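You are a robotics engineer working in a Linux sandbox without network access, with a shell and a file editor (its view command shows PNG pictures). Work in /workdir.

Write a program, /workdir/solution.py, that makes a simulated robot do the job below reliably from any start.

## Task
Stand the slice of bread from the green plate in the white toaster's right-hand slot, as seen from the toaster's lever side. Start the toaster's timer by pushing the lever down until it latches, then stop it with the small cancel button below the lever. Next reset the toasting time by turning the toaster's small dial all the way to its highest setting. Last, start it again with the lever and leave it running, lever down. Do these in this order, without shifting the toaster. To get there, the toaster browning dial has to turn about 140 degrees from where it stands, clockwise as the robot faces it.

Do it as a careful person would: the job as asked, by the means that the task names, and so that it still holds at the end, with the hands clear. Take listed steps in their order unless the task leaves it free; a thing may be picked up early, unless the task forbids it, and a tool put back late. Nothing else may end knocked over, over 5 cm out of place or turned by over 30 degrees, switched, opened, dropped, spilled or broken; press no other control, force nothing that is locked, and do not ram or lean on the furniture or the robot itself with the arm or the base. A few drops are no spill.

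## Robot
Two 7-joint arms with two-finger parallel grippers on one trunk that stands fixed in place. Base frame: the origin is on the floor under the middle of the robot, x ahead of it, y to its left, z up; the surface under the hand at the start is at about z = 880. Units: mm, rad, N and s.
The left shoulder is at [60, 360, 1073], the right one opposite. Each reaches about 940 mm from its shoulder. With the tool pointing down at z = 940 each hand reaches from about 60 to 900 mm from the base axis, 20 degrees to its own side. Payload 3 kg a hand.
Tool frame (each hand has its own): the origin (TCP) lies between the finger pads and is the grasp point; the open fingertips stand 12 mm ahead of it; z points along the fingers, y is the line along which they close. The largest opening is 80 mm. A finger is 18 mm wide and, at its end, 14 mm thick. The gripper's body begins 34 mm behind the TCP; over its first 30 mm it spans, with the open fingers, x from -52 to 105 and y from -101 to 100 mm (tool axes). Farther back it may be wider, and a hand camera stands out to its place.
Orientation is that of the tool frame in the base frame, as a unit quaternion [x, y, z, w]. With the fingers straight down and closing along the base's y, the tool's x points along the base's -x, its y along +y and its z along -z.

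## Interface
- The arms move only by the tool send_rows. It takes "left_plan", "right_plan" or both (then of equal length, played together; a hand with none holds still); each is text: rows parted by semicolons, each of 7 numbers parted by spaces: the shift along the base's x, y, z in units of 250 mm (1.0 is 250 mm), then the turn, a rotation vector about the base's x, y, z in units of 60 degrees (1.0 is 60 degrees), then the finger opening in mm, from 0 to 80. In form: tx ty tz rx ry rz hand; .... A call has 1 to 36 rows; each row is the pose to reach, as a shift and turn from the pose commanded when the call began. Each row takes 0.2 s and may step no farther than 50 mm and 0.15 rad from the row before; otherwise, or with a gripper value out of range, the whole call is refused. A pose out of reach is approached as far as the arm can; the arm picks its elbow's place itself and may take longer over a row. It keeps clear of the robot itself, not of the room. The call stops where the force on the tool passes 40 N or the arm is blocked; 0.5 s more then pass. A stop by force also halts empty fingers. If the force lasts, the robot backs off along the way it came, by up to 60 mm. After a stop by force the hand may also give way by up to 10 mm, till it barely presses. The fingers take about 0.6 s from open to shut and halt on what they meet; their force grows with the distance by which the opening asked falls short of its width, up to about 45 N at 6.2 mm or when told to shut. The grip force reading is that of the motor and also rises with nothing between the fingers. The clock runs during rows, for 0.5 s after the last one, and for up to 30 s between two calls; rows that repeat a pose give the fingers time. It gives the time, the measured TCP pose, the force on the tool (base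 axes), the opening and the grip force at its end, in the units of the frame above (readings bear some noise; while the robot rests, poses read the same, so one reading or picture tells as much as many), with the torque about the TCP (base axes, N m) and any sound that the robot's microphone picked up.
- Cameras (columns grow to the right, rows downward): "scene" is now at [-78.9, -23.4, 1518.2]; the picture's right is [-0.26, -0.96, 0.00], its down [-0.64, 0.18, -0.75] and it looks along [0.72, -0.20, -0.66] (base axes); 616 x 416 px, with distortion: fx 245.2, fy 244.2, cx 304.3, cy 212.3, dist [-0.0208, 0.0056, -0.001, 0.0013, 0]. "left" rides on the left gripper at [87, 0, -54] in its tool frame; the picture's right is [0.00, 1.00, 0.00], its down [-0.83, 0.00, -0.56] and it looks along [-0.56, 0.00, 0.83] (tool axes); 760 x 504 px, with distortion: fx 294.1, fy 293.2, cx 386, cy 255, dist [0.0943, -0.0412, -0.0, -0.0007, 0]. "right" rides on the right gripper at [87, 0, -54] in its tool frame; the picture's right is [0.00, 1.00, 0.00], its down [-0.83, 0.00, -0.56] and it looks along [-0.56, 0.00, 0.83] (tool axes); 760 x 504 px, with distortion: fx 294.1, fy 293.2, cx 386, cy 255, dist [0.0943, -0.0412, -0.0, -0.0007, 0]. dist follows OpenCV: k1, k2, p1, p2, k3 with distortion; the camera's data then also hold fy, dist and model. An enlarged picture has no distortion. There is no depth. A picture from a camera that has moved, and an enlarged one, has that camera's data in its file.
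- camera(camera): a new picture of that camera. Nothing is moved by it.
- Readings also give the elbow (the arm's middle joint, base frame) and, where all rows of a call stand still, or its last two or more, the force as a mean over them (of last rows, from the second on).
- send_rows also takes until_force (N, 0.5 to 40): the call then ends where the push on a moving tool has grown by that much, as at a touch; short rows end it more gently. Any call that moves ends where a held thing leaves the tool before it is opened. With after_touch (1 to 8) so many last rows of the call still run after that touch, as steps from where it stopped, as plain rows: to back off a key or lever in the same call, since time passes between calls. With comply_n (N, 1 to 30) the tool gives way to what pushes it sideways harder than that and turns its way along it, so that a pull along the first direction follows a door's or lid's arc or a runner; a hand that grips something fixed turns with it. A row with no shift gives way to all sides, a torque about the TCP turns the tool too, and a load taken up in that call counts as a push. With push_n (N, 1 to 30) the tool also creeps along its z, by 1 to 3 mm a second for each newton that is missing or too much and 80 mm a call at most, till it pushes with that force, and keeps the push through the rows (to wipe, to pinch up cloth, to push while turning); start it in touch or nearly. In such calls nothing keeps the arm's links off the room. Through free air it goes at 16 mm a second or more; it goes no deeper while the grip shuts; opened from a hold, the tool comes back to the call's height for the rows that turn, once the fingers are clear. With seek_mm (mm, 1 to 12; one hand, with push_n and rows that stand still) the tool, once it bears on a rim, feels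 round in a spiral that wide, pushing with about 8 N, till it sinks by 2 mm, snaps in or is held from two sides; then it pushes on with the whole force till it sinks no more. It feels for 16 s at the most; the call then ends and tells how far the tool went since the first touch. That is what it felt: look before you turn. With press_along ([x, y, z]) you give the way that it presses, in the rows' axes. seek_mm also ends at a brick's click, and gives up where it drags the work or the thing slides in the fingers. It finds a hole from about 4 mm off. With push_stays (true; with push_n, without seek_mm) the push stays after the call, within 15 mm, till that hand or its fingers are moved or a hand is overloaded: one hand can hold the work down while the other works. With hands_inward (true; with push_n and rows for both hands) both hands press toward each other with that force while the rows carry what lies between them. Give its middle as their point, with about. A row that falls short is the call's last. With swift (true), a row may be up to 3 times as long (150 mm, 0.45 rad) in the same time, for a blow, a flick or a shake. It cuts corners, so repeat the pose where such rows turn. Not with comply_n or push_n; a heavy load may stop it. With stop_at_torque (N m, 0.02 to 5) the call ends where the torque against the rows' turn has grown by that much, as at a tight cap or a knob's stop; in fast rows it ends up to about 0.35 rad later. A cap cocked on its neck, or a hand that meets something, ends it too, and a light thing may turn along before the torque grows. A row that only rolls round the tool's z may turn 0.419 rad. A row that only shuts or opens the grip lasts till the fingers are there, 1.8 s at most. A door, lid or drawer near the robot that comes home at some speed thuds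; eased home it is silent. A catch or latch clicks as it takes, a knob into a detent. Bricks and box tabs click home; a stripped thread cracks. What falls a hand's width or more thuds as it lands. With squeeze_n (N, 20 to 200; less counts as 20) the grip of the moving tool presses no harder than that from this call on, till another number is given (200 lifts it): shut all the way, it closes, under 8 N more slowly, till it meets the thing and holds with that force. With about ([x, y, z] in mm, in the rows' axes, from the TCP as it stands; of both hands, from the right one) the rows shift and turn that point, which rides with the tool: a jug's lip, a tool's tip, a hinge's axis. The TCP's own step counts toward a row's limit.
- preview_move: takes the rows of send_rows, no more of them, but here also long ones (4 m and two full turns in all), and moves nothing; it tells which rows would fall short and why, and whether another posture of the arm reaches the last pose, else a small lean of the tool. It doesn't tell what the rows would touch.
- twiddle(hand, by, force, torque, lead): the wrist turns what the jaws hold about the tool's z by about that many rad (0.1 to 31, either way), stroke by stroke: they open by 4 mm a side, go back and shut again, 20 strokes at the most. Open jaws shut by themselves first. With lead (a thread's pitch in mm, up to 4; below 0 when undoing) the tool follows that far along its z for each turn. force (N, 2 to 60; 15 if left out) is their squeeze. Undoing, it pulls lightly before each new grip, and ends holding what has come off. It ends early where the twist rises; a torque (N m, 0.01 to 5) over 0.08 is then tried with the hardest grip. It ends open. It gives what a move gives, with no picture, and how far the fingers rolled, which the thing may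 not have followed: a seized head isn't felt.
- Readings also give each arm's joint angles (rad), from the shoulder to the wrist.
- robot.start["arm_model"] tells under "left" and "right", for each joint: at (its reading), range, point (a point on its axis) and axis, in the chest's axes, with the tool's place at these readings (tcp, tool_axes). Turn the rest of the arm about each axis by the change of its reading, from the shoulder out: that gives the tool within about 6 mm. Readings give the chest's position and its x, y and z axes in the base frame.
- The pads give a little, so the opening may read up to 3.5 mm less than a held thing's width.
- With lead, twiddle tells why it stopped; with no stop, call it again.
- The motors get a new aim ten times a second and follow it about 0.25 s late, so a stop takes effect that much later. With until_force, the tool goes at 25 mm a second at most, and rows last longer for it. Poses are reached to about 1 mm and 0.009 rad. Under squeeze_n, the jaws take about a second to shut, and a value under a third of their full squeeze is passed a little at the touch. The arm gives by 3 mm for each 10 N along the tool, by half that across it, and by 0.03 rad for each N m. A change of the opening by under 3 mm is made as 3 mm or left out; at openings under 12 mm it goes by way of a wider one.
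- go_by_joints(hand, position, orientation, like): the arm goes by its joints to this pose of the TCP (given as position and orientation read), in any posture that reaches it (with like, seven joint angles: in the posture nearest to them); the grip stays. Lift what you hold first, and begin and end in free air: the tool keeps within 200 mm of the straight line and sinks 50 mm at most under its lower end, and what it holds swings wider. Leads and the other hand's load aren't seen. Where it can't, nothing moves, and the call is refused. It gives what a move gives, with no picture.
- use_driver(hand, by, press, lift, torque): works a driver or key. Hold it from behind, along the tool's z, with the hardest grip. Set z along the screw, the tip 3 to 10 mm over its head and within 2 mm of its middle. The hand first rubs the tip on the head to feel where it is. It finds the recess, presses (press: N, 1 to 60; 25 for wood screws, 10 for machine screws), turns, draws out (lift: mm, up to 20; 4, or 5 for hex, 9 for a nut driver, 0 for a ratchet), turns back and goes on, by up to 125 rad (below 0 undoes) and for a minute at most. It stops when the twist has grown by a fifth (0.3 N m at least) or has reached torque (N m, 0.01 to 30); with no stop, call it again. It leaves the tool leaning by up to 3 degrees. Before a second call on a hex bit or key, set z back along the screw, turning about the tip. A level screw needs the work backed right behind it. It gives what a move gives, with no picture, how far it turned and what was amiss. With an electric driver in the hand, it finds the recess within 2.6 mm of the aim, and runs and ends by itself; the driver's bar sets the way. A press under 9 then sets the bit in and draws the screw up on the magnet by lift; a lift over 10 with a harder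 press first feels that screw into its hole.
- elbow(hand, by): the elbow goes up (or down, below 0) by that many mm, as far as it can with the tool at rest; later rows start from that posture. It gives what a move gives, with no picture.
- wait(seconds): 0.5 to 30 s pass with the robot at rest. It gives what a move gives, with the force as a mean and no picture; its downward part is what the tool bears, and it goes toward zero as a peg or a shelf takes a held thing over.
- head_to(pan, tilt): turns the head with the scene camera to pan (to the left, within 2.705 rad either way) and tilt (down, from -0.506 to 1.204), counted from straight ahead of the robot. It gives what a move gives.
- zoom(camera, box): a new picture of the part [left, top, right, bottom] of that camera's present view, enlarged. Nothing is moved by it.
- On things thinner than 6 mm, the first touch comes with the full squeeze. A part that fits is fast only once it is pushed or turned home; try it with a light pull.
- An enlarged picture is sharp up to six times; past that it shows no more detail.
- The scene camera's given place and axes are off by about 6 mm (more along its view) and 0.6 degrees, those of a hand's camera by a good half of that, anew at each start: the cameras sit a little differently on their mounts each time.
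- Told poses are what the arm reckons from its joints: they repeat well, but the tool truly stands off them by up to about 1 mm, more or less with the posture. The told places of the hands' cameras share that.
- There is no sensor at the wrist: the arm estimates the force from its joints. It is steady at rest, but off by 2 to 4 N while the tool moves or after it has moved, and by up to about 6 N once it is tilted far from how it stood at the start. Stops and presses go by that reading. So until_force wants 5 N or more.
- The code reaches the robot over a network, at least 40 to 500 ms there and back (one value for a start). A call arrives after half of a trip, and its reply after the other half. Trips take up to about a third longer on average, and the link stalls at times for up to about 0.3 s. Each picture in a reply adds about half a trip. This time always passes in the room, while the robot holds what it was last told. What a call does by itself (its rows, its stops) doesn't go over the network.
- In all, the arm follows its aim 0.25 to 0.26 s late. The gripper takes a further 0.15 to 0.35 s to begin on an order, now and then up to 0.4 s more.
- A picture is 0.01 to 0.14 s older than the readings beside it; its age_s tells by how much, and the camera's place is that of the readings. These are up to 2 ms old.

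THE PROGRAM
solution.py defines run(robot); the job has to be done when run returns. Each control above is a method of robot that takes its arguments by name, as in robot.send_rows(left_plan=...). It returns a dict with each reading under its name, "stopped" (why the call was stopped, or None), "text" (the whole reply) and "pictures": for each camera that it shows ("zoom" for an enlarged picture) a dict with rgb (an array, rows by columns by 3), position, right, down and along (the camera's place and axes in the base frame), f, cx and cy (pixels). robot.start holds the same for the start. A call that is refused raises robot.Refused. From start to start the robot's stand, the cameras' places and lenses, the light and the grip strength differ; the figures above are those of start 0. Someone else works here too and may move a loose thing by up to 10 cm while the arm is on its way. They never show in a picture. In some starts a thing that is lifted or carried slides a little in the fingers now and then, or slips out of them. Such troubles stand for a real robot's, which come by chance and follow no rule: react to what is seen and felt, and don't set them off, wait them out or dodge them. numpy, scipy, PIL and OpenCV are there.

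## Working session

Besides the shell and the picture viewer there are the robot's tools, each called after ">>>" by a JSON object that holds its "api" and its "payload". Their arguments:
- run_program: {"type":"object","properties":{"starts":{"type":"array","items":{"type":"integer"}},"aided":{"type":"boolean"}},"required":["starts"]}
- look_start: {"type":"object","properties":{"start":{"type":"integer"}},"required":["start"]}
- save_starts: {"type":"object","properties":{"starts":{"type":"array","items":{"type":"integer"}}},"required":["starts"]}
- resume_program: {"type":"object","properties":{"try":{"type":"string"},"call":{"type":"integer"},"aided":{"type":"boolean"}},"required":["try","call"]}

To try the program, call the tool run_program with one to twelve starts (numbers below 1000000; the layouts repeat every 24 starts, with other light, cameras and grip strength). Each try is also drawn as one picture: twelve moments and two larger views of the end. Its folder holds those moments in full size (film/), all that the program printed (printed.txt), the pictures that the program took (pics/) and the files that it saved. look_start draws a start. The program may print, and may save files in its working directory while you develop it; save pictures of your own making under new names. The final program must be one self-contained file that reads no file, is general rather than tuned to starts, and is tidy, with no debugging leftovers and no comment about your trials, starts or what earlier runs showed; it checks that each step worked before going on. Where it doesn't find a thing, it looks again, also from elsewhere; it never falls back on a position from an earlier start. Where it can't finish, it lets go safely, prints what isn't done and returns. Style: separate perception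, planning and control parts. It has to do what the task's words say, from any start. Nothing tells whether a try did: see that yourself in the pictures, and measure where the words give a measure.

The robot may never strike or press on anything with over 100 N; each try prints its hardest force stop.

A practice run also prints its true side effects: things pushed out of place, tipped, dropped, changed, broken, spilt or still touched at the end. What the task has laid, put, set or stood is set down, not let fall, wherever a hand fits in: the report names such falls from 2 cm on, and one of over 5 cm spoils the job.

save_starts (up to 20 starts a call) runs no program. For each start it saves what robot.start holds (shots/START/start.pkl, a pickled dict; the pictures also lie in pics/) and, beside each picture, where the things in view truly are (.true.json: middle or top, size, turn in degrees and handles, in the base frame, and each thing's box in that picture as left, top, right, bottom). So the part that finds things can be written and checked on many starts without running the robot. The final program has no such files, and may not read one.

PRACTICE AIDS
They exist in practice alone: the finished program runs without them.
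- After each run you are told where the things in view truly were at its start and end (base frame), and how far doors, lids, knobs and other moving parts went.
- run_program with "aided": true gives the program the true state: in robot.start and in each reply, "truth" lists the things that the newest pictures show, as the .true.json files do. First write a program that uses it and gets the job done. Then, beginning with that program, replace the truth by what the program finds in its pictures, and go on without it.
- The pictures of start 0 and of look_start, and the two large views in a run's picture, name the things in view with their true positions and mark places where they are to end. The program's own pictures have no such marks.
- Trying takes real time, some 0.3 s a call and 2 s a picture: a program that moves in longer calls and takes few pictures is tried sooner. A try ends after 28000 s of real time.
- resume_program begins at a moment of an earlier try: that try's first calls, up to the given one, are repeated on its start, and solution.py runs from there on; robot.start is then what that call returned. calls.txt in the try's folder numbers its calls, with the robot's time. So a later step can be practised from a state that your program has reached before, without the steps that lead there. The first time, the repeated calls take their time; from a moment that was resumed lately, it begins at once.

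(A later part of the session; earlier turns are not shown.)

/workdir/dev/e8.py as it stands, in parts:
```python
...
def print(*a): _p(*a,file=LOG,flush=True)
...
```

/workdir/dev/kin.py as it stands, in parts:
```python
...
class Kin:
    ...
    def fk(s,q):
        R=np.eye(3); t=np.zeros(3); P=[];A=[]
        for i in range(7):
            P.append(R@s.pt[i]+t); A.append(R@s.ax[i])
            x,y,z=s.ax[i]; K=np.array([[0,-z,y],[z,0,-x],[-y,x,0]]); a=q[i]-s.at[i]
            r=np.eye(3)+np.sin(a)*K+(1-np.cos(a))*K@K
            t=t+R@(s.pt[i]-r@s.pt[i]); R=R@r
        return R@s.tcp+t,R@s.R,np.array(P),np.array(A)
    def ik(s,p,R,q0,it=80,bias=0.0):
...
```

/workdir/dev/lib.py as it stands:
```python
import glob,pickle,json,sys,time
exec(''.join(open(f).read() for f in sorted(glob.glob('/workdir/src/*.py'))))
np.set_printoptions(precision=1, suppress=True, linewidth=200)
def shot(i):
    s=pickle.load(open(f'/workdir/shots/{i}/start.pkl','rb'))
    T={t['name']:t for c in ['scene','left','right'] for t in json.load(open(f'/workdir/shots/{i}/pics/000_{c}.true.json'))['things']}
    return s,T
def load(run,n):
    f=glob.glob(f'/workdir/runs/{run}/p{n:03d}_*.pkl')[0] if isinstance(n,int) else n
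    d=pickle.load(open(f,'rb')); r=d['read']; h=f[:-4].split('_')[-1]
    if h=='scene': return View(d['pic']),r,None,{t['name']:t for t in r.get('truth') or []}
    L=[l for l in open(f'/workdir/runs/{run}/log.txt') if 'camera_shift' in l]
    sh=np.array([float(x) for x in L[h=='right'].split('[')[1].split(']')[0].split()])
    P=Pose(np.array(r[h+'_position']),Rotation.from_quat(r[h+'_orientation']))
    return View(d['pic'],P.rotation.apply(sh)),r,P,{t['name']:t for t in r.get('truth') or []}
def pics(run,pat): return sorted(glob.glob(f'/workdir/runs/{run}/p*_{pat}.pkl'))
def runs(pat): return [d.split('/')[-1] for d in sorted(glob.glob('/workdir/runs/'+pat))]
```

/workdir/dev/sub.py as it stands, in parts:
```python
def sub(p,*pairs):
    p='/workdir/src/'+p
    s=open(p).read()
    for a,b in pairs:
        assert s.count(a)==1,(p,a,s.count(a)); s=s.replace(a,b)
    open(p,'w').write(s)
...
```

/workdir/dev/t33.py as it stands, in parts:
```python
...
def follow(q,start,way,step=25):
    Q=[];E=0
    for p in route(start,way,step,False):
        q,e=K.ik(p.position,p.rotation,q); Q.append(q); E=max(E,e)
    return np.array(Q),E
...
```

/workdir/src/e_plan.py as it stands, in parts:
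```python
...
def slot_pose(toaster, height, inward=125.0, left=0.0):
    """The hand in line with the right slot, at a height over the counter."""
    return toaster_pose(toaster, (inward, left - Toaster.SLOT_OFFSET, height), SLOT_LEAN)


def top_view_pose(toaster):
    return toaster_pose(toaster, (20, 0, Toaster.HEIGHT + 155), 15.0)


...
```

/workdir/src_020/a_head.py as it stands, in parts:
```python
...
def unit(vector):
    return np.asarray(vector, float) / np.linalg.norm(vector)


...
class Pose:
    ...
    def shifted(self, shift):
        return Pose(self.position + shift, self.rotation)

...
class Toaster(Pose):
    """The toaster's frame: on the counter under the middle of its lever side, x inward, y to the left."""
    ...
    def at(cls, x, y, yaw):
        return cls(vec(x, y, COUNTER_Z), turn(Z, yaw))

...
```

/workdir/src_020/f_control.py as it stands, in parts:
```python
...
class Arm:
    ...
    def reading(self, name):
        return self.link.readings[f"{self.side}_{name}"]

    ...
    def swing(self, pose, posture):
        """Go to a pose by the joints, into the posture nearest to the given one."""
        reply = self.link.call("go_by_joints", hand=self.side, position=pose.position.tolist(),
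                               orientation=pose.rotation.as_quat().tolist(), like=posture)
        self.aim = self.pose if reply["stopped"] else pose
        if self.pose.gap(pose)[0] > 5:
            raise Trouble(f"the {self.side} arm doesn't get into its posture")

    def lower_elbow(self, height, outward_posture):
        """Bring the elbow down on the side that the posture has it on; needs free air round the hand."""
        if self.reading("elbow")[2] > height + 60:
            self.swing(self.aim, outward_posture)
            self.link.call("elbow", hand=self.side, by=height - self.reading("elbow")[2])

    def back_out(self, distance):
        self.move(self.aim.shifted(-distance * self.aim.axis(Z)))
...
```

```bash
cd /workdir && cat src/g_job.py
```

```text
# ======================================================================================================
# The job
# ======================================================================================================

class Job:
    """The steps of the task, each with its check."""

    def __init__(self, robot):
        self.link = Link(robot)
        self.left, self.right = Arm(self.link, "left"), Arm(self.link, "right")
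        self.start_view = View(robot.start["pictures"]["scene"])
        self.toaster = self.front_seen = self.plate = self.worktop = self.bread = None
        self.lift = []

    # ---- finding things ----

    def rest(self):
        self.right.move(RIGHT_REST, opening=OPEN)
        self.left.move(self.left.aim.shifted(max(0.0, 1100 - self.left.aim.position[2]) * Z), LEFT_REST,
                       opening=OPEN)

    def overviews(self):
        """Views of the counter: the first one, then with the arms aside and the head turned, then from the hands."""
        yield self.start_view
        self.rest()
        for pan in (0.0, -0.45, 0.45):
            self.link.call("head_to", pan=pan, tilt=0.72)
            yield View(self.link.picture("scene"))
        yield self.left.view()
        yield self.right.view()

    def survey(self):
        pictures = self.link.robot.start["pictures"]
        for arm in (self.left, self.right):
            if not arm.calibrate(pictures[arm.side]):
                self.rest()
                arm.calibrate(self.link.picture(arm.side))
        self.right.move(RIGHT_REST, opening=OPEN)
        for view in self.overviews():
            if self.plate is None:
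                self.plate = find_plate(view, vec(600, 0, 0), 500)
            if self.toaster is None and (guess := find_toaster(view)):
                self.left.move(top_view_pose(guess), opening=OPEN)
                self.toaster = locate_slots(self.left.view(), guess)
                self.left.move(LEFT_REST)
            if self.toaster is not None and self.plate is not None:
                return
        raise Trouble(f"the {'green plate' if self.toaster else 'toaster'} isn't to be seen")

    def find_slice(self):
        """Look down with the right hand for the slice, the plate and the counter's edge."""
        self.rest()
        at_rim = self.plate - (Worktop.PLATE_RADIUS - 15) * X
        before_toaster = lifted(self.toaster.point(vec(-190, -40, 0)), Worktop.RIM_Z)
        edge = None
        for place in (at_rim, at_rim - 70 * X, (at_rim + before_toaster) / 2, before_toaster, at_rim + 110 * X):
            self.right.move(camera_above(place, 280))
            view = self.right.view()
            self.follow_plate(view)
            edge = edge or find_counter_edge(view, place)
            if edge:
                self.worktop = Worktop(*edge, self.plate)
                level = Pose(lifted(place + 60 * X, Worktop.WELL_Z + 7), Rotation.identity())
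                self.bread = find_bread(view, self.worktop, level, 300)
                if self.bread:
                    return
        raise Trouble("the slice isn't to be seen on the plate or the counter" if edge
                      else "the counter's edge isn't to be seen")

    def follow_plate(self, view):
        plate = find_plate(view, self.plate, 240)
        if plate is not None:
            self.plate = plate

    def follow_toaster(self):
        """Keep the toaster's place, taken with nothing in the way, unless it has clearly moved."""
        seen = locate_slots(self.left.view(), self.toaster)
        if seen and seen.gap(self.toaster)[0] > 7:
            self.toaster = seen

    def measure_slice(self, expected):
        """Measure the slice from above its near end, or else with other shadows and another backdrop."""
        near_end = lifted(expected.along(-expected.length / 2), Worktop.RIM_Z)
        for aside in (vec(0, 0, 0), vec(-60, 0, 20), vec(20, -70, 40)):
            self.right.move(camera_above(near_end + aside, 250), opening=OPEN)
            view = self.right.view()
            self.follow_plate(view)
            self.worktop.plate = self.plate
            seen = find_bread(view, self.worktop, upper_face(expected, self.worktop), 200)
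            if seen:
                self.bread = find_bread(view, self.worktop, upper_face(seen, self.worktop), 200) or seen
                return
        raise BreadLost("the slice isn't where it was expected")

    def slice_unmoved(self):
        return still_lies(self.right.view(), self.bread, upper_face(self.bread, self.worktop))

    # ---- the slice ----

    def load_slice(self):
        for attempts_left in range(4, -1, -1):
            try:
                self.find_slice()
                self.slide_to_ledge()
                self.insert(self.pick_up())
                return
            except BreadLost:
                if not attempts_left:
                    raise
                self.let_go()

    def slide_to_ledge(self):
        """A slice this thin and soft is taken by its faces: slide it until one end juts out."""
        standby = standby_pose(self.bread.centre, self.worktop)
        self.right.move(RIGHT_REST)
        self.left.swing(standby.shifted(vec(30, 30, 125)), LEVEL_POSTURE)
        self.left.move(standby, opening=SCOOP_OPENING)
        expected = self.bread
        for _ in range(8):
            self.measure_slice(expected)
            missing = OVERHANG - overhang(self.bread, self.worktop)
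            if missing < 5:
                return
            distance = min(missing, 100)
            expected = replace(self.bread, centre=self.bread.along(-distance)) if self.push(distance) else self.bread
        raise BreadLost("the slice doesn't slide to the edge")

    def push(self, distance):
        poses = push_poses(self.bread, self.worktop, distance)
        self.right.move(poses[0].shifted(70 * Z), opening=PUSH_OPENING)
        if not self.slice_unmoved():
            return False
        self.right.move(poses[0].shifted(20 * Z))
        pushed = self.right.move(*poses, step=4.5, touch=8)
        end = self.right.aim
        self.right.move(end.shifted(vec(5, 0, 2)), end.shifted(vec(8, 0, 70)))
        return pushed

    def pick_up(self):
        """Pinch the jutting end and lift; gives how far the slice hangs under the grip."""
        grip = pinch_pose(self.bread, self.worktop)
        self.left.move(scoop_pose(grip, 45))
        self.check_unmoved()
        self.left.move(scoop_pose(grip, 11), step=5, touch=7)
        self.left.move(grip, opening=PINCH_OPENING, step=3, touch=7)
        self.check_unmoved()
        self.right.move(RIGHT_REST)
        self.left.grip(PINCH_SHUT)
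        self.check_pinch()
        self.lift = lift_poses(self.left.aim, self.bread)
        self.left.move(*self.lift, step=25)
        self.check_pinch()
        self.lift.append(Pose(lifted(self.lift[-1].position, COUNTER_Z + 240), slot_pose(self.toaster, 0).rotation))
        self.left.move(self.lift[-1], step=25)
        self.check_pinch()
        return self.bread.length - pinch_depth(self.bread, self.worktop) + PINCH_STRETCH

    def check_unmoved(self):
        if not self.slice_unmoved():
            raise BreadLost("the slice has moved")

    def holds_slice(self):
        """Bread pushes back so softly that a low grip force alone doesn't mean that the fingers are empty."""
        return self.left.opening == PINCH_SHUT and (self.left.reading("grasp_force") > 1.0
                                                    or hides_pads(self.left.view(), self.left.pose))

    def check_pinch(self):
        if not self.holds_slice():
            raise BreadLost("the slice isn't between the fingers")

    def insert(self, hang):
        clear = Toaster.HEIGHT + hang + 18
        self.left.move(slot_pose(self.toaster, clear, -30, Toaster.SLOT_OFFSET), step=25)
        self.follow_toaster()
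        self.check_pinch()
        for _ in range(3):
            self.left.move(slot_pose(self.toaster, clear), step=20)
            offset = self.steady_offset()
            entered = slot_pose(self.toaster, Toaster.HEIGHT + hang - 20, left=-offset)
            self.left.move(slot_pose(self.toaster, clear, left=-offset), entered, step=10)
            self.left.move(slot_pose(self.toaster, Toaster.SLOT_FLOOR + hang), step=10)
            offset = hanging_offset(self.left.view(), self.left.pose, 10, 28)
            self.check_pinch()
            if offset is not None and abs(offset) < 9:
                break
        else:
            self.left.move(slot_pose(self.toaster, clear), step=20)
            raise Trouble("the slice doesn't go into the slot")
        self.left.grip(RELEASE_OPENING)
        self.left.move(slot_pose(self.toaster, Toaster.HEIGHT + 85))
        for inward in (30, 0):
            self.left.move(slot_pose(self.toaster, Toaster.HEIGHT + 125, inward), opening=OPEN)
            if stands_in_right_slot(self.left.view(), self.toaster):
                return
        raise BreadLost("the slice doesn't stand in the right slot")

    def steady_offset(self):
        """How far to the left the slice's lower part hangs, once it has stopped swinging."""
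        seen = []
        for _ in range(6):
            offset = hanging_offset(self.left.view(), self.left.pose, 65, 88)
            self.check_pinch()
            seen += [] if offset is None else [offset]
            if len(seen) > 1 and abs(seen[-1] - seen[-2]) <= 1.5:
                break
        return float(np.clip(np.mean(seen[-2:]), -10, 10)) if seen else 0.0

    def let_go(self):
        """Lay a slice that is still held back where it was taken, and draw both hands out."""
        if self.lift and self.holds_slice():
            self.left.move(self.left.aim.shifted(max(0.0, 1195 - self.left.aim.position[2]) * Z),
                           Pose(lifted(self.lift[-1].position, 1195), self.lift[-1].rotation), step=25)
            self.left.move(*self.lift[::-1], step=25)
        self.left.grip(max(self.left.opening, PINCH_OPENING))
        self.left.back_out(60)
        if self.right.aim.position[2] < 1050:
            self.right.back_out(100)

    # ---- the controls ----

    def find_controls(self):
        """Place the toaster sideways by a close look at its controls, and lengthwise by touching its face.

        The elbow goes out and down first; with it up, the wrist has no room left to roll at the dial."""
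        for _ in range(2):
            self.left.move(top_view_pose(self.toaster).shifted(-70 * self.toaster.axis(X)), opening=OPEN)
            self.follow_toaster()
            self.left.lower_elbow(LOW_ELBOW_Z, ELBOW_OUT_POSTURE)
            front = front_view_pose(self.toaster)
            self.left.move(front.shifted(150 * Z), front)
            self.front_seen = locate_controls(self.left.view(), self.toaster)
            if self.front_seen:
                break
        else:
            raise Trouble("the toaster's controls aren't to be seen")
        self.toaster = self.toaster.moved(self.toaster.local(self.front_seen.position) * Y)
        self.left.move(face_pose(self.toaster, 50), face_pose(self.toaster, 14), opening=0)
        for attempt in range(4):
            free = self.left.move(face_pose(self.toaster, -12), step=1, touch=5)
            error = self.toaster.local(self.left.pose.position)[0] + TIP_CORNER
            self.toaster = self.toaster.moved(error * X)
            self.left.move(face_pose(self.toaster, 5))
            if attempt and not free and abs(error) < 1.5:
                self.left.move(face_pose(self.toaster, 50))
                return
        raise Trouble("the toaster's face can't be felt")

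    def lever_is(self, wanted):
        """Look at the front; if the toaster has been moved, find it anew."""
        for lower in (0, 12):
            self.left.move(front_view_pose(self.toaster).shifted(-lower * Z), opening=OPEN)
            view = self.left.view()
            seen = locate_controls(view, self.toaster)
            if seen is None or np.any(np.abs(self.front_seen.local(seen.position)) > (8, 2.5, 1)):
                self.find_controls()
            elif (travel := lever_travel(view, self.toaster)) is not None:
                return travel > 0.85 if wanted == "down" else travel < 0.25
        return False

    def start_toaster(self):
        if self.front_seen is None:
            self.find_controls()
        for gap in (6, 4, 4):
            above = lever_pose(self.toaster, -25, gap)
            self.left.move(lever_pose(self.toaster, -25, 50), above, opening=0)
            self.left.move(lever_pose(self.toaster, Toaster.LEVER_TRAVEL, gap), step=5, touch=20)
            self.left.back_out(20)
            self.left.move(self.left.aim.shifted(-35 * self.toaster.axis(X)))
            if self.lever_is("down"):
                return
        raise Trouble("the lever doesn't latch")

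    def cancel(self):
        for beyond in (1.0, 2.5, 4.0):
            self.left.move(button_pose(self.toaster, 45), button_pose(self.toaster, 5), opening=BUTTON_OPENING)
            self.left.move(button_pose(self.toaster, -Toaster.BUTTON_TRAVEL - beyond), step=1, touch=6 + beyond)
            self.left.move(button_pose(self.toaster, 45))
            if self.lever_is("up"):
                return
        raise Trouble("the cancel button doesn't release the lever")

    def read_dial(self):
        """The dial's setting; the same close look centres the fingers on the dial."""
        for back in (35, 20, 55):
            self.left.move(dial_pose(self.toaster, 0, back), opening=DIAL_OPENING)
            seen = find_dial(self.left.close_view(self.toaster.point(ring(Toaster.DIAL, 30))), self.toaster)
            if seen:
                middle, setting = seen
                self.toaster = self.toaster.moved((self.toaster.local(middle) - Toaster.DIAL) * Y)
                return setting
        raise Trouble("the dial's mark isn't to be seen")

    def turn_dial(self):
        """Turn a little past the highest setting, so that the dial ends against its stop."""
        setting = self.read_dial()
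        for _ in range(5):
            if not self.stroke_dial(dial_strokes(max(Toaster.DIAL_HIGHEST - setting, 0) + 8)):
                self.left.move(front_view_pose(self.toaster))
                self.find_controls()
            setting = self.read_dial()
            if setting > Toaster.DIAL_HIGHEST - 4:
                self.left.move(front_view_pose(self.toaster))
                return
        raise Trouble(f"the dial stays at {setting:.0f} of {Toaster.DIAL_HIGHEST:.0f} degrees")

    def stroke_dial(self, strokes):
        """Grip, roll and let go for each stroke, then draw back; gives False where the hand met something."""
        free = True
        for first, last in strokes:
            free = self.left.move(dial_pose(self.toaster, first), step=4, touch=12)
            if free:
                self.left.grip(DIAL_SHUT)
                rolls = np.linspace(first, last, 6)
                free = self.left.move(*(dial_pose(self.toaster, roll) for roll in rolls), step=0.3, touch=15)
                self.left.grip(DIAL_OPENING)
            if not free:
                break
        self.left.move(self.left.aim.shifted(self.toaster.axis(vec(-22, 0, 4))))
        return free

    def stand_clear(self):
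        self.left.move(front_view_pose(self.toaster).shifted(150 * Z - 50 * self.toaster.axis(X)), LEFT_REST)


def run(robot):
    job = Job(robot)
    steps = [("find the toaster and the plate", job.survey),
             ("stand the slice in the right slot", job.load_slice),
             ("start the toaster", job.start_toaster),
             ("stop it with the cancel button", job.cancel),
             ("turn the dial to its highest setting", job.turn_dial),
             ("start it again", job.start_toaster),
             ("take the hand away", job.stand_clear)]
    for index, (_, step) in enumerate(steps):
        try:
            step()
        except Trouble as trouble:
            print(f"Stopped: {trouble}. Not done: {'; '.join(name for name, _ in steps[index:])}.")
            try:
                job.let_go()
            except Trouble as further:
                print(f"The hands could not be drawn back: {further}.")
            return
    print("Done: the slice is in the right slot and the toaster runs at its highest setting.")
```

```bash
cd /workdir && cat dev/t36.py; echo ------; cat dev/t33.py; echo ------; cat dev/kin.py; echo -----; cat dev/hook.py; echo ----; cat dev/sm.sh; cat dev/sub.py; cat dev/exp.sh; ls runs | tail -30
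```

```text
from t33 import *
cases=(((667.5,110),[0.464, 0.131, -0.019, 1.775, -0.37, 0.721, 0.661]),((667.5,110),[-1.59,-0.32,1.93,1.79,0.09,0.68,0.38]),((667.5,60),[0.496, 0.213, 0.03, 1.656, -0.424, 0.784, 0.749]),((717.5,60),[0.431, 0.363, 0.075, 1.447, -0.408, 0.838, 0.703]))
def elbow_angle(q):
    P=K.fk(q)[2]; ax=unit(P[5]-P[1]); v=P[3]-P[1]; v=v-ax*(v@ax); up=unit(Z-ax*ax[2]); left=np.cross(up,ax)
    return np.degrees(np.arctan2(v@left,v@up))
for like in ([-0.7,0.4,1.4,1.7,-0.6,1.3,0.8],[-0.5,0.3,1.15,1.7,-0.45,1.25,0.7],[-0.3,0.25,0.9,1.7,-0.35,1.25,0.65]):
  print('like',like)
  for (x,y),q0 in cases:
    t=Toaster.at(x,y,0); p=top_view_pose(t).shifted(-70*X)
    q0=follow(np.array(q0),slot_pose(t,315,30),[p])[0][-1]
    q,e=K.ik(p.position,p.rotation,like); P=K.fk(q)[2]
    path=np.array([K.fk(np.array(q0)+(q-q0)*u)[0] for u in np.linspace(0,1,7)])-p.position
    print('  ',x,y,q0[:3],'%.0f'%elbow_angle(q0),'->',q[:3],'%.0f'%elbow_angle(q),P[3].round(),'dev',path.min(0).round(),path.max(0).round())
------
from lib import *
from kin import Kin
np.set_printoptions(precision=2)
s,T=shot(1); K=Kin(s,'left')
def follow(q,start,way,step=25):
    Q=[];E=0
    for p in route(start,way,step,False):
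        q,e=K.ik(p.position,p.rotation,q); Q.append(q); E=max(E,e)
    return np.array(Q),E
def selfmotion(q,g,amount):
    for _ in range(int(abs(amount)/.05)):
        t,r,P,A=K.fk(q); J=np.r_[np.cross(A,t-P).T/300,A.T]; n=np.linalg.svd(J)[2][-1]
        ax=unit(P[5]-P[1]); de=sum(n[i]*np.cross(A[i],P[3]-P[i]) for i in range(3)); tang=np.cross(ax,P[3]-P[1])
        w=de@tang/(tang@tang)
        q,e=K.ik(g.position,g.rotation,q+n/w*.05*np.sign(amount))
    return q
if __name__=='__main__':
  for px,py,tx,ty in ((515,-60,667.5,110),(565,-110,717.5,60)):
    W=Worktop(vec(px-110,0,880),X,vec(px,py,905)); b=Bread(vec(px-83,py-15,912),10,108,108); t=Toaster.at(tx,ty,0)
    g=pinch_pose(b,W); q0,_=K.ik(g.position,g.rotation,[1.02,0.29,0.13,2.5,-2.34,1.23,1.37])
    for am in (0.2,0,-.2,-.4,-.6,-.8,-1.0,-1.2,-1.4):
        q=selfmotion(q0,g,am)
        L=lift_poses(g,b); L.append(Pose(lifted(L[-1].position,1120),fingers_down(34)))
        Q,E=follow(q,g,L[1:]+[slot_pose(t,313,-30,28),slot_pose(t,313)])
        print(am,q,K.fk(q)[2][3].round(),'m%.2f'%K.margin(q),'| min q6 %.2f min|q2| %.2f minm %.2f e%.2f'%(Q[:,5].min(),np.abs(Q[:,1]).min(),min(map(K.margin,Q)),E),'maxstep %.2f'%np.abs(np.diff(Q,axis=0)).max(),Q[-1])
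------
import numpy as np
from scipy.spatial.transform import Rotation as Rot
class Kin:
    def __init__(s,start,h):
        m=start['arm_model'][h]; s.at=np.array(m['at']); s.lim=np.array(m['range'])
        c=np.array(start['chest position']); A=np.array(start['chest axes']).T
        s.pt=np.array(m['point'])@A.T+c; s.ax=np.array(m['axis'])@A.T; s.ax/=np.linalg.norm(s.ax,axis=1)[:,None]
        s.tcp=A@np.array(m['tcp'])+c; s.R=Rot.from_matrix(A@np.array(m['tool_axes']).T).as_matrix()
    def fk(s,q):
        R=np.eye(3); t=np.zeros(3); P=[];A=[]
        for i in range(7):
            P.append(R@s.pt[i]+t); A.append(R@s.ax[i])
            x,y,z=s.ax[i]; K=np.array([[0,-z,y],[z,0,-x],[-y,x,0]]); a=q[i]-s.at[i]
            r=np.eye(3)+np.sin(a)*K+(1-np.cos(a))*K@K
            t=t+R@(s.pt[i]-r@s.pt[i]); R=R@r
        return R@s.tcp+t,R@s.R,np.array(P),np.array(A)
    def ik(s,p,R,q0,it=80,bias=0.0):
        q=np.array(q0,float); mid=s.lim.mean(1); half=np.ptp(s.lim,axis=1)/2; Rm=R.as_matrix()
        for k in range(it):
            t,r,P,A=s.fk(q)
            e=np.r_[(p-t)/300,Rot.from_matrix(Rm@r.T).as_rotvec()]
            J=np.r_[np.cross(A,t-P).T/300,A.T]
            Ji=J.T@np.linalg.inv(J@J.T+1e-4*np.eye(6))
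            dq=Ji@e
            if bias and k<it-10: dq+=(np.eye(7)-Ji@J)@(-bias*((q-mid)/half)**5)
            elif np.abs(e).max()<1e-4: break
            q=np.clip(q+dq*min(1,.3/max(np.abs(dq).max(),1e-9)),s.lim[:,0],s.lim[:,1])
        return q,np.abs(e).max()
    def margin(s,q): return min((q-s.lim[:,0]).min(),(s.lim[:,1]-q).min())
    def sols(s,p,R,n=20,seed=0):
        rng=np.random.default_rng(seed); out=[]
        for k in range(n):
            q0=s.at if k==0 else rng.uniform(s.lim[:,0],s.lim[:,1])
            q,e=s.ik(np.array(p,float),R,q0,bias=.5)
            if e<2e-3 and not any(np.abs(q-o).max()<.4 for o in out): out.append(q)
        return out
-----


# ---- dev hook ----
import pickle as _pk, traceback as _tb, sys as _sys
np.set_printoptions(precision=1, suppress=True, linewidth=220)
_LOG=open('log.txt','w')
def _log(*a): print(*a,file=_LOG,flush=True)
def _fmt(r):
    if isinstance(r,Toaster): return f'toaster {r.position[:2]} {r.yaw:.1f}'
    if isinstance(r,Bread): return f'bread {r.centre} yaw {r.yaw:.1f} {r.length:.0f}x{r.width:.0f}'
    if isinstance(r,Pose): return f'pose {r.position}'
    return str(r)
def _wrap(n):
    f=globals()[n]
    def g(*a,**k):
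        r=f(*a,**k); _log('   >',n,_fmt(r)); return r
    globals()[n]=g
for _n in 'camera_shift find_toaster locate_slots locate_controls lever_travel find_dial find_plate find_counter_edge find_bread still_lies overhang pinch_pose hides_pads hanging_offset stands_in_right_slot'.split():
    if _n in globals(): _wrap(_n)
class _Proxy:
    def __init__(s,r): s.r=r; s.start=r.start; s.Refused=r.Refused; s.n=0; s.last=dict(r.start)
    def __getattr__(s,name):
        def f(**k):
            r=getattr(s.r,name)(**k); s.n+=1; s.last.update(r)
            fr=_sys._getframe(); who=[]
            while fr:
                if type(fr.f_locals.get('self')).__name__=='Job': who.append(fr.f_code.co_name)
                fr=fr.f_back
            who=who[0] if who else ''
            h='left' if 'left_plan' in k or 'left' in (k.get('camera'),k.get('hand')) else 'right'
            if name in('camera','zoom'):
                pic=list(r['pictures'].values())[0]
                _pk.dump({'pic':pic,'read':{a:b for a,b in s.last.items() if a!='pictures'}},open(f'p{s.n:03d}_{who}_{k["camera"]}.pkl','wb'))
                T={t['name']:t for t in r.get('truth') or []}
                _log(s.n,who,name,k['camera'],[(a[-5:],*T[a]['centre'],T[a].get('now','')) for a in ('slice of bread','toaster') if a in T])
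            else:
                ex=[l[:110] for l in r['text'].split('\n') if 'heard' in l or 'reach' in l]
                _log(s.n,who,name[:4],h,k.get(h+'_plan','').count(';')+1,'t',r['time'],r[h+'_position'],'F',r[h+'_wrist_force'],'w',r[h+'_grip_width'],r[h+'_grasp_force'],(r['stopped'] or '')[:90],*ex,*([r['left_elbow'][2],r['left_joint angles'][5:],r['left_wrist_torque'][0]] if 'dial' in who else [np.array(r['left_elbow']).round(),r['left_joint angles']] if who in('find_controls','cancel','stand_clear','start_toaster','pick_up','insert') else []))
            return r
        return f
_run=run
def run(robot):
    try: _run(_Proxy(robot))
    except Exception:
        _log(_tb.format_exc()); print(_tb.format_exc()[-300:])
----
#!/bin/bash
# compact digest of runs
for r in /workdir/runs/$1; do echo "== $(basename $r) calls $(grep -c '^[0-9]' $r/log.txt)"
echo " oh: $(grep 'overhang' $r/log.txt | awk '{printf "%.0f\n",$3}' | uniq | tr '\n' ' ') lies: $(grep still_lies $r/log.txt | awk '{printf "%s",substr($3,1,1)}') F: $(grep -o ' w [4-6]\.[0-9] [0-9.]*' $r/log.txt | awk '{printf "%s ",$3}') pads: $(grep hides_pads $r/log.txt | awk '{printf "%s",substr($3,1,1)}')"
echo " off: $(grep hanging_off $r/log.txt | awk '{printf "%s ",$3}') lever: $(grep lever_travel $r/log.txt | awk '{printf "%.2f ",$3}') dial: $(grep find_dial $r/log.txt | sed -e 's/.*array(//' -e 's/np.float64//' | cut -c1-32 | tr '\n' ' ') heard: $(grep -o 'heard: .*' $r/log.txt | awk '{printf "%s ",$2}') slots: $(grep locate_slots $r/log.txt | cut -c27- | tr '\n' ';')"
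grep -h "reach\|40 N\|blocked\|Trace" $r/log.txt | cut -c1-200
grep "bread" $r/log.txt | grep "unmoved\|steady\|insert" | sed -e "s/.*('bread', \([-0-9]*\).0, \([-0-9]*\).0, \([-0-9]*\).0.*/\1,\2,\3/" | uniq | tr '\n' ' '; echo
done
def sub(p,*pairs):
    p='/workdir/src/'+p
    s=open(p).read()
    for a,b in pairs:
        assert s.count(a)==1,(p,a,s.count(a)); s=s.replace(a,b)
    open(p,'w').write(s)
def between(p,a,b,new):
    p='/workdir/src/'+p
    s=open(p).read(); i=s.index(a); j=s.index(b,i) if b else len(s)
    open(p,'w').write(s[:i]+new+s[j:])
#!/bin/bash
# exp.sh file: solution = src + experiment run() + hook
cd /workdir; cat src/*.py $1 dev/hook.py > solution.py
015_start17
016_start16
017_start16
018_start16
018_start19
018_start20
018_start21
019_start100
019_start101
019_start102
019_start103
019_start104
019_start105
019_start106
019_start107
020_start108
020_start109
020_start110
020_start112
021_start1
021_start2
021_start3
022_start1
022_start4
023_start5
023_start6
023_start7
024_start0
024_start7
024_start8
```

```bash
cd /workdir/dev && cat > t37.py <<'E'
from t33 import *
cases=(((667.5,110),[0.464, 0.131, -0.019, 1.775, -0.37, 0.721, 0.661]),((667.5,110),[-1.59,-0.32,1.93,1.79,0.09,0.68,0.38]),((667.5,60),[0.496, 0.213, 0.03, 1.656, -0.424, 0.784, 0.749]),((717.5,60),[0.431, 0.363, 0.075, 1.447, -0.408, 0.838, 0.703]))
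def elbow_angle(q):
    P=K.fk(q)[2]; ax=unit(P[5]-P[1]); v=P[3]-P[1]; v=v-ax*(v@ax); up=unit(Z-ax*ax[2]); left=np.cross(up,ax)
    return np.degrees(np.arctan2(v@left,v@up))
like=np.array([-0.7,0.4,1.4,1.7,-0.6,1.3,0.8])
for (x,y),q0 in cases:
    t=Toaster.at(x,y,0); p=top_view_pose(t).shifted(-70*X)
    q0=follow(np.array(q0),slot_pose(t,315,30),[p])[0][-1]
    for lk in ((q0+like)/2,like):
        q,e=K.ik(p.position,p.rotation,lk); P=K.fk(q)[2]
        path=np.array([K.fk(np.array(q0)+(q-q0)*u)[0] for u in np.linspace(0,1,7)])-p.position
        print('  ',x,y,q0[:3],'%.0f'%elbow_angle(q0),'->',q[:3],'%.0f'%elbow_angle(q),P[3].round(),'dev',path.min(0).round(),path.max(0).round())
        q0=q
E
python t37.py
```

```text
   667.5 110 [0.45 0.01 0.  ] -0 -> [-0.26  0.01  0.71] 0 [ 137.  324. 1388.] dev [-0. -0. -0.] [ 0.  0. -0.]
   667.5 110 [-0.26  0.01  0.71] 0 -> [-0.99  0.31  1.63] 22 [ 179.  392. 1376.] dev [ -0.  -9. -36.] [ 3.  0. -0.]
   667.5 110 [-1.37 -0.03  1.8 ] -2 -> [-1.01  0.19  1.58] 13 [ 161.  367. 1383.] dev [-3.  0. -0.] [-0.  1. 10.]
   667.5 110 [-1.01  0.19  1.58] 13 -> [-0.99  0.31  1.63] 22 [ 179.  392. 1376.] dev [-0. -0. -0.] [-0.  0. -0.]
   667.5 60 [0.46 0.09 0.07] 0 -> [-0.19  0.12  0.76] 6 [ 164.  322. 1380.] dev [-0. -1. -4.] [ 1.  0. -0.]
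   667.5 60 [-0.19  0.12  0.76] 6 -> [-0.69  0.37  1.45] 26 [ 208.  376. 1364.] dev [ -0.  -7. -23.] [ 0.  0. -0.]
   717.5 60 [0.37 0.24 0.14] 2 -> [-0.15  0.31  0.78] 15 [ 220.  326. 1356.] dev [ -0.  -3. -10.] [ 0.  0. -0.]
   717.5 60 [-0.15  0.31  0.78] 15 -> [-0.44  0.51  1.25] 33 [ 253.  364. 1336.] dev [ -1.  -5. -12.] [-0.  0. -0.]
```

```bash
cd /workdir/dev && python - <<'E'
from sub import *
sub('f_control.py',('''        if self.reading("elbow")[2] > height + 60:
            self.swing(self.aim, outward_posture)
''','''        if self.reading("elbow")[2] > height + 60:
            halfway = np.mean([self.reading("joint angles"), outward_posture], axis=0).tolist()
            for posture in (halfway, outward_posture):
                self.swing(self.aim, posture)
'''))
import glob
for f in sorted(glob.glob('/workdir/src/*.py')):
    s=open(f).read().strip('\n')+'\n'
    if not f.endswith('g_job.py'): s+='\n\n'
    open(f,'w').write(s)
E
cd /workdir && ./mk.sh final && (python -m pyflakes solution.py; python -m pycodestyle --max-line-length=120 solution.py) 2>&1 | head -20; awk 'length>120' solution.py; ./mk.sh
```

```text
1200 solution.py
python3.13: No module named pyflakes
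python3.13: No module named pycodestyle
1245 solution.py
```

>>> {"api": "run_program", "payload": {"starts": [120,121,122,124]}}

```text
start 120: the program ran to its end; ended at 206 s after 105 calls; force stops 0; side effects: none; picture: runs/025_start120/film.png
truly, at the start (base frame, mm): slice of bread middle [566.0, -109.0, 898.0]; toaster lever middle [821.0, 60.0, 1006.0], slid to -0.0 (shut 0.0, open 76.0); toaster cancel button middle [715.0, 90.0, 918.0], slid to -0.0 (shut 0.0, open 2.0); toaster browning dial middle [712.0, 30.0, 918.0], turned to 100.0 degrees (shut 0.0, open 250.0); little oven temperature dial middle [683.0, 269.0, 1072.0], turned to -0.0 degrees (shut 0.0, open 270.0); little oven timer dial middle [683.0, 269.0, 974.0], turned to 0.0 degrees (shut 0.0, open 270.0); little oven door middle [697.0, 489.0, 1023.0], turned to -0.0 degrees (shut 0.0, open 88.0); milk feeding bottle middle [680.0, -300.0, 939.0], turned -90.0 degrees; lamb cube middle [570.0, -388.0, 902.0], turned 110.0 degrees; lamb cube middle [530.0, -410.0, 902.0], turned 130.0 degrees; lamb cube middle [570.0, -432.0, 902.0], turned 90.0 degrees; yoghurt milk glass middle [725.0, -219.0, 911.0], turned 90.0 degrees; painted plate middle [555.0, -410.0, 892.0], turned 90.0 degrees; thyme drawer middle [991.0, -264.0, 1332.0], slid to -0.0 (shut 0.0, open 105.0); painted plate middle [565.0, -110.0, 892.0], turned 90.0 degrees; fennel drawer middle [991.0, -364.0, 1332.0], slid to -0.0 (shut 0.0, open 105.0)
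truly, at the end (base frame, mm): toaster lever middle [821.0, 60.0, 931.0], slid to 75.4 (shut 0.0, open 76.0); toaster cancel button middle [715.0, 90.0, 918.0], slid to -0.0 (shut 0.0, open 2.0); toaster browning dial middle [712.0, 30.0, 918.0], turned to 250.0 degrees (shut 0.0, open 250.0); little oven temperature dial middle [683.0, 269.0, 1072.0], turned to -0.0 degrees (shut 0.0, open 270.0); lamb cube middle [530.0, -410.0, 902.0], turned 130.0 degrees; lamb cube middle [570.0, -388.0, 902.0], turned 110.0 degrees; lamb cube middle [570.0, -432.0, 902.0], turned 90.0 degrees; milk feeding bottle middle [680.0, -300.0, 939.0], turned -90.0 degrees; painted plate middle [555.0, -410.0, 892.0], turned 90.0 degrees; little oven timer dial middle [683.0, 269.0, 974.0], turned to 0.0 degrees (shut 0.0, open 270.0); yoghurt milk glass middle [725.0, -219.0, 911.0], turned 90.0 degrees; mincer crank middle [402.0, -630.0, 938.0], turned to -0.0 degrees (shut 0.0, open 360.0); little oven door middle [697.0, 489.0, 1023.0], turned to -0.0 degrees (shut 0.0, open 88.0); painted plate middle [630.0, -630.0, 892.0], turned 90.0 degrees; painted plate middle [565.0, -110.0, 892.0], turned 90.0 degrees
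truly, parts that move: toaster lever slides from 0 (shut) to 76 (open) mm: -0 at the start, -0 to 75.5 on the way, 75.4 at the end; toaster cancel button slides from 0 (shut) to 2 (open) mm: -0 at the start, -0 to 2 on the way, -0 at the end; toaster browning dial turns from 0 (shut) to 250 (open) degrees: 100 at the start, 100 to 250 on the way, 250 at the end; little oven temperature dial turns from 0 (shut) to 270 (open) degrees: -0 at the start, -0 to -0 on the way, -0 at the end; little oven timer dial turns from 0 (shut) to 270 (open) degrees: 0 at the start, 0 to 0 on the way, 0 at the end; little oven door turns from 0 (shut) to 88 (open) degrees: -0 at the start, -0 to -0 on the way, -0 at the end; thyme drawer slides from 0 (shut) to 105 (open) mm: -0 at the start, -0 to -0 on the way, -0 at the end; fennel drawer slides from 0 (shut) to 105 (open) mm: -0 at the start, -0 to -0 on the way, -0 at the end
Done: the slice is in the right slot and the toaster runs at its highest setting.

start 121: the program ran to its end; ended at 208 s after 105 calls; force stops 0; side effects: none; picture: runs/025_start121/film.png
truly, at the start (base frame, mm): slice of bread middle [516.0, -60.0, 898.0]; toaster lever middle [771.0, 110.0, 1006.0], slid to -0.0 (shut 0.0, open 76.0); toaster cancel button middle [665.0, 140.0, 918.0], slid to -0.0 (shut 0.0, open 2.0); toaster browning dial middle [662.0, 80.0, 918.0], turned to 100.0 degrees (shut 0.0, open 250.0); little oven temperature dial middle [633.0, 319.0, 1072.0], turned to -0.0 degrees (shut 0.0, open 270.0); little oven timer dial middle [633.0, 319.0, 974.0], turned to 0.0 degrees (shut 0.0, open 270.0); painted plate middle [515.0, -60.0, 892.0], turned 90.0 degrees; little oven door middle [647.0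, 539.0, 1023.0], turned to -0.0 degrees (shut 0.0, open 88.0); milk feeding bottle middle [630.0, -250.0, 939.0], turned -90.0 degrees; toaster middle [802.0, 110.0, 975.0], turned -90.0 degrees; yoghurt milk glass middle [675.0, -169.0, 911.0], turned 90.0 degrees; saffron drawer middle [941.0, 86.0, 1332.0], slid to -0.0 (shut 0.0, open 105.0); lamb cube middle [520.0, -338.0, 902.0], turned 110.0 degrees; lamb cube middle [480.0, -360.0, 902.0], turned 130.0 degrees; painted plate middle [505.0, -360.0, 892.0], turned 90.0 degrees; lamb cube middle [520.0, -382.0, 902.0], turned 90.0 degrees
truly, at the end (base frame, mm): toaster lever middle [771.0, 110.0, 931.0], slid to 75.4 (shut 0.0, open 76.0); toaster cancel button middle [665.0, 140.0, 918.0], slid to -0.0 (shut 0.0, open 2.0); toaster browning dial middle [661.0, 80.0, 918.0], turned to 250.0 degrees (shut 0.0, open 250.0); little oven temperature dial middle [633.0, 319.0, 1072.0], turned to -0.0 degrees (shut 0.0, open 270.0); lamb cube middle [520.0, -382.0, 902.0], turned 90.0 degrees; lamb cube middle [520.0, -338.0, 902.0], turned 110.0 degrees; little oven timer dial middle [633.0, 319.0, 974.0], turned to 0.0 degrees (shut 0.0, open 270.0); lamb cube middle [480.0, -360.0, 902.0], turned 130.0 degrees; milk feeding bottle middle [630.0, -250.0, 939.0], turned -90.0 degrees; painted plate middle [505.0, -360.0, 892.0], turned 90.0 degrees; painted plate middle [580.0, -580.0, 892.0], turned 90.0 degrees; mincer crank middle [351.0, -580.0, 938.0], turned to -0.0 degrees (shut 0.0, open 360.0); yoghurt milk glass middle [675.0, -169.0, 911.0], turned 90.0 degrees; mastic drawer middle [941.0, -414.0, 1332.0], slid to -0.0 (shut 0.0, open 105.0); churn crank middle [850.0, -641.0, 1131.0], turned to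 -0.0 degrees (shut 0.0, open 360.0); fennel drawer middle [941.0, -314.0, 1332.0], slid to -0.0 (shut 0.0, open 105.0)
truly, parts that move: toaster lever slides from 0 (shut) to 76 (open) mm: -0 at the start, -0 to 75.6 on the way, 75.4 at the end; toaster cancel button slides from 0 (shut) to 2 (open) mm: -0 at the start, -0 to 1.5 on the way, -0 at the end; toaster browning dial turns from 0 (shut) to 250 (open) degrees: 100 at the start, 100 to 250 on the way, 250 at the end; little oven temperature dial turns from 0 (shut) to 270 (open) degrees: -0 at the start, -0 to -0 on the way, -0 at the end; little oven timer dial turns from 0 (shut) to 270 (open) degrees: 0 at the start, 0 to 0 on the way, 0 at the end; little oven door turns from 0 (shut) to 88 (open) degrees: -0 at the start, -0 to -0 on the way, -0 at the end; saffron drawer slides from 0 (shut) to 105 (open) mm: -0 at the start, -0 to -0 on the way, -0 at the end; mincer crank turns from 0 (shut) to 360 (open) degrees: -0 at the start, -0 to -0 on the way, -0 at the end
Done: the slice is in the right slot and the toaster runs at its highest setting.

start 122: the program ran to its end; ended at 180 s after 105 calls; force stops 0; side effects: none; picture: runs/025_start122/film.png
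truly, at the start (base frame, mm): slice of bread middle [516.0, -109.0, 898.0]; toaster lever middle [771.0, 60.0, 1006.0], slid to -0.0 (shut 0.0, open 76.0); toaster cancel button middle [665.0, 90.0, 918.0], slid to -0.0 (shut 0.0, open 2.0); toaster browning dial middle [662.0, 30.0, 918.0], turned to 100.0 degrees (shut 0.0, open 250.0); little oven temperature dial middle [633.0, 269.0, 1072.0], turned to -0.0 degrees (shut 0.0, open 270.0); little oven timer dial middle [633.0, 269.0, 974.0], turned to 0.0 degrees (shut 0.0, open 270.0); bay drawer middle [941.0, -164.0, 1332.0], slid to -0.0 (shut 0.0, open 105.0); nigella drawer middle [941.0, -264.0, 1432.0], slid to 0.0 (shut 0.0, open 105.0); little oven door middle [647.0, 489.0, 1023.0], turned to -0.0 degrees (shut 0.0, open 88.0); fenugreek drawer middle [941.0, -164.0, 1432.0], slid to 0.0 (shut 0.0, open 105.0); saffron drawer middle [941.0, 36.0, 1332.0], slid to -0.0 (shut 0.0, open 105.0); milk feeding bottle middle [630.0, -300.0, 939.0], turned -90.0 degrees; clove drawer middle [941.0, -64.0, 1332.0], slid to -0.0 (shut 0.0, open 105.0); yoghurt maker cover middle [840.0, -210.0, 994.0], turned -90.0 degrees; mastic drawer middle [941.0, -464.0, 1332.0], slid to -0.0 (shut 0.0, open 105.0); toaster middle [802.0, 60.0, 975.0], turned -90.0 degrees
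truly, at the end (base frame, mm): slice of bread middle [791.0, 29.0, 979.0]; toaster lever middle [771.0, 60.0, 931.0], slid to 75.4 (shut 0.0, open 76.0); toaster cancel button middle [665.0, 90.0, 918.0], slid to -0.0 (shut 0.0, open 2.0); toaster browning dial middle [662.0, 30.0, 918.0], turned to 250.0 degrees (shut 0.0, open 250.0); little oven temperature dial middle [633.0, 269.0, 1072.0], turned to -0.0 degrees (shut 0.0, open 270.0); milk feeding bottle middle [630.0, -300.0, 939.0], turned -90.0 degrees; little oven timer dial middle [633.0, 269.0, 974.0], turned to 0.0 degrees (shut 0.0, open 270.0); lamb cube middle [520.0, -388.0, 902.0], turned 110.0 degrees; lamb cube middle [520.0, -432.0, 902.0], turned 90.0 degrees; lamb cube middle [480.0, -410.0, 902.0], turned 130.0 degrees; painted plate middle [505.0, -410.0, 892.0], turned 90.0 degrees; yoghurt milk glass middle [675.0, -219.0, 911.0], turned 90.0 degrees; little oven door middle [647.0, 489.0, 1023.0], turned to -0.0 degrees (shut 0.0, open 88.0); fennel drawer middle [941.0, -364.0, 1332.0], slid to -0.0 (shut 0.0, open 105.0); yoghurt maker cover middle [840.0, -210.0, 994.0], turned -90.0 degrees; mastic drawer middle [941.0, -464.0, 1332.0], slid to -0.0 (shut 0.0, open 105.0)
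truly, parts that move: toaster lever slides from 0 (shut) to 76 (open) mm: -0 at the start, -0 to 75.5 on the way, 75.4 at the end; toaster cancel button slides from 0 (shut) to 2 (open) mm: -0 at the start, -0 to 2 on the way, -0 at the end; toaster browning dial turns from 0 (shut) to 250 (open) degrees: 100 at the start, 100 to 250 on the way, 250 at the end; little oven temperature dial turns from 0 (shut) to 270 (open) degrees: -0 at the start, -0 to -0 on the way, -0 at the end; little oven timer dial turns from 0 (shut) to 270 (open) degrees: 0 at the start, 0 to 0 on the way, 0 at the end; bay drawer slides from 0 (shut) to 105 (open) mm: -0 at the start, -0 to -0 on the way, -0 at the end; nigella drawer slides from 0 (shut) to 105 (open) mm: 0 at the start, 0 to 0 on the way, 0 at the end; little oven door turns from 0 (shut) to 88 (open) degrees: -0 at the start, -0 to -0 on the way, -0 at the end
Done: the slice is in the right slot and the toaster runs at its highest setting.

start 124: the program ran to its end; ended at 196 s after 105 calls; force stops 0; side effects: none; picture: runs/025_start124/film.png
truly, at the start (base frame, mm): slice of bread middle [516.0, -60.0, 898.0]; toaster lever middle [771.0, 110.0, 1006.0], slid to -0.0 (shut 0.0, open 76.0); toaster cancel button middle [665.0, 140.0, 918.0], slid to -0.0 (shut 0.0, open 2.0); toaster browning dial middle [662.0, 80.0, 918.0], turned to 100.0 degrees (shut 0.0, open 250.0); little oven temperature dial middle [633.0, 319.0, 1072.0], turned to -0.0 degrees (shut 0.0, open 270.0); milk feeding bottle middle [630.0, -250.0, 939.0], turned -90.0 degrees; little oven timer dial middle [633.0, 319.0, 974.0], turned to 0.0 degrees (shut 0.0, open 270.0); yoghurt milk glass middle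 [675.0, -169.0, 911.0], turned 90.0 degrees; yoghurt maker cover middle [840.0, -160.0, 994.0], turned -90.0 degrees; thyme drawer middle [941.0, -214.0, 1332.0], slid to -0.0 (shut 0.0, open 105.0); lamb cube middle [520.0, -338.0, 902.0], turned 110.0 degrees; bay drawer middle [941.0, -114.0, 1332.0], slid to -0.0 (shut 0.0, open 105.0); painted plate middle [515.0, -60.0, 892.0], turned 90.0 degrees; yoghurt maker button middle [741.0, -160.0, 896.0], slid to -0.0 (shut 0.0, open 3.0); lamb cube middle [480.0, -360.0, 902.0], turned 130.0 degrees; lamb cube middle [520.0, -382.0, 902.0], turned 90.0 degrees
truly, at the end (base frame, mm): toaster lever middle [771.0, 110.0, 931.0], slid to 75.4 (shut 0.0, open 76.0); toaster cancel button middle [665.0, 140.0, 918.0], slid to -0.0 (shut 0.0, open 2.0); toaster browning dial middle [661.0, 80.0, 918.0], turned to 250.0 degrees (shut 0.0, open 250.0); lamb cube middle [520.0, -382.0, 902.0], turned 90.0 degrees; lamb cube middle [520.0, -338.0, 902.0], turned 110.0 degrees; little oven timer dial middle [633.0, 319.0, 974.0], turned to 0.0 degrees (shut 0.0, open 270.0); lamb cube middle [480.0, -360.0, 902.0], turned 130.0 degrees; milk feeding bottle middle [630.0, -250.0, 939.0], turned -90.0 degrees; painted plate middle [505.0, -360.0, 892.0], turned 90.0 degrees; painted plate middle [580.0, -580.0, 892.0], turned 90.0 degrees; mincer crank middle [351.0, -580.0, 938.0], turned to -0.0 degrees (shut 0.0, open 360.0); yoghurt milk glass middle [675.0, -169.0, 911.0], turned 90.0 degrees; mastic drawer middle [941.0, -414.0, 1332.0], slid to -0.0 (shut 0.0, open 105.0); churn crank middle [850.0, -641.0, 1131.0], turned to -0.0 degrees (shut 0.0, open 360.0); fennel drawer middle [941.0, -314.0, 1332.0], slid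 to -0.0 (shut 0.0, open 105.0); little oven door middle [647.0, 539.0, 1023.0], turned to -0.0 degrees (shut 0.0, open 88.0)
truly, parts that move: toaster lever slides from 0 (shut) to 76 (open) mm: -0 at the start, -0 to 75.6 on the way, 75.4 at the end; toaster cancel button slides from 0 (shut) to 2 (open) mm: -0 at the start, -0 to 2 on the way, -0 at the end; toaster browning dial turns from 0 (shut) to 250 (open) degrees: 100 at the start, 100 to 250 on the way, 250 at the end; little oven temperature dial turns from 0 (shut) to 270 (open) degrees: -0 at the start, -0 to -0 on the way, -0 at the end; little oven timer dial turns from 0 (shut) to 270 (open) degrees: 0 at the start, 0 to 0 on the way, 0 at the end; thyme drawer slides from 0 (shut) to 105 (open) mm: -0 at the start, -0 to -0 on the way, -0 at the end; bay drawer slides from 0 (shut) to 105 (open) mm: -0 at the start, -0 to -0 on the way, -0 at the end; yoghurt maker button slides from 0 (shut) to 3 (open) mm: -0 at the start, -0 to -0 on the way, -0 at the end
Done: the slice is in the right slot and the toaster runs at its highest setting.
```

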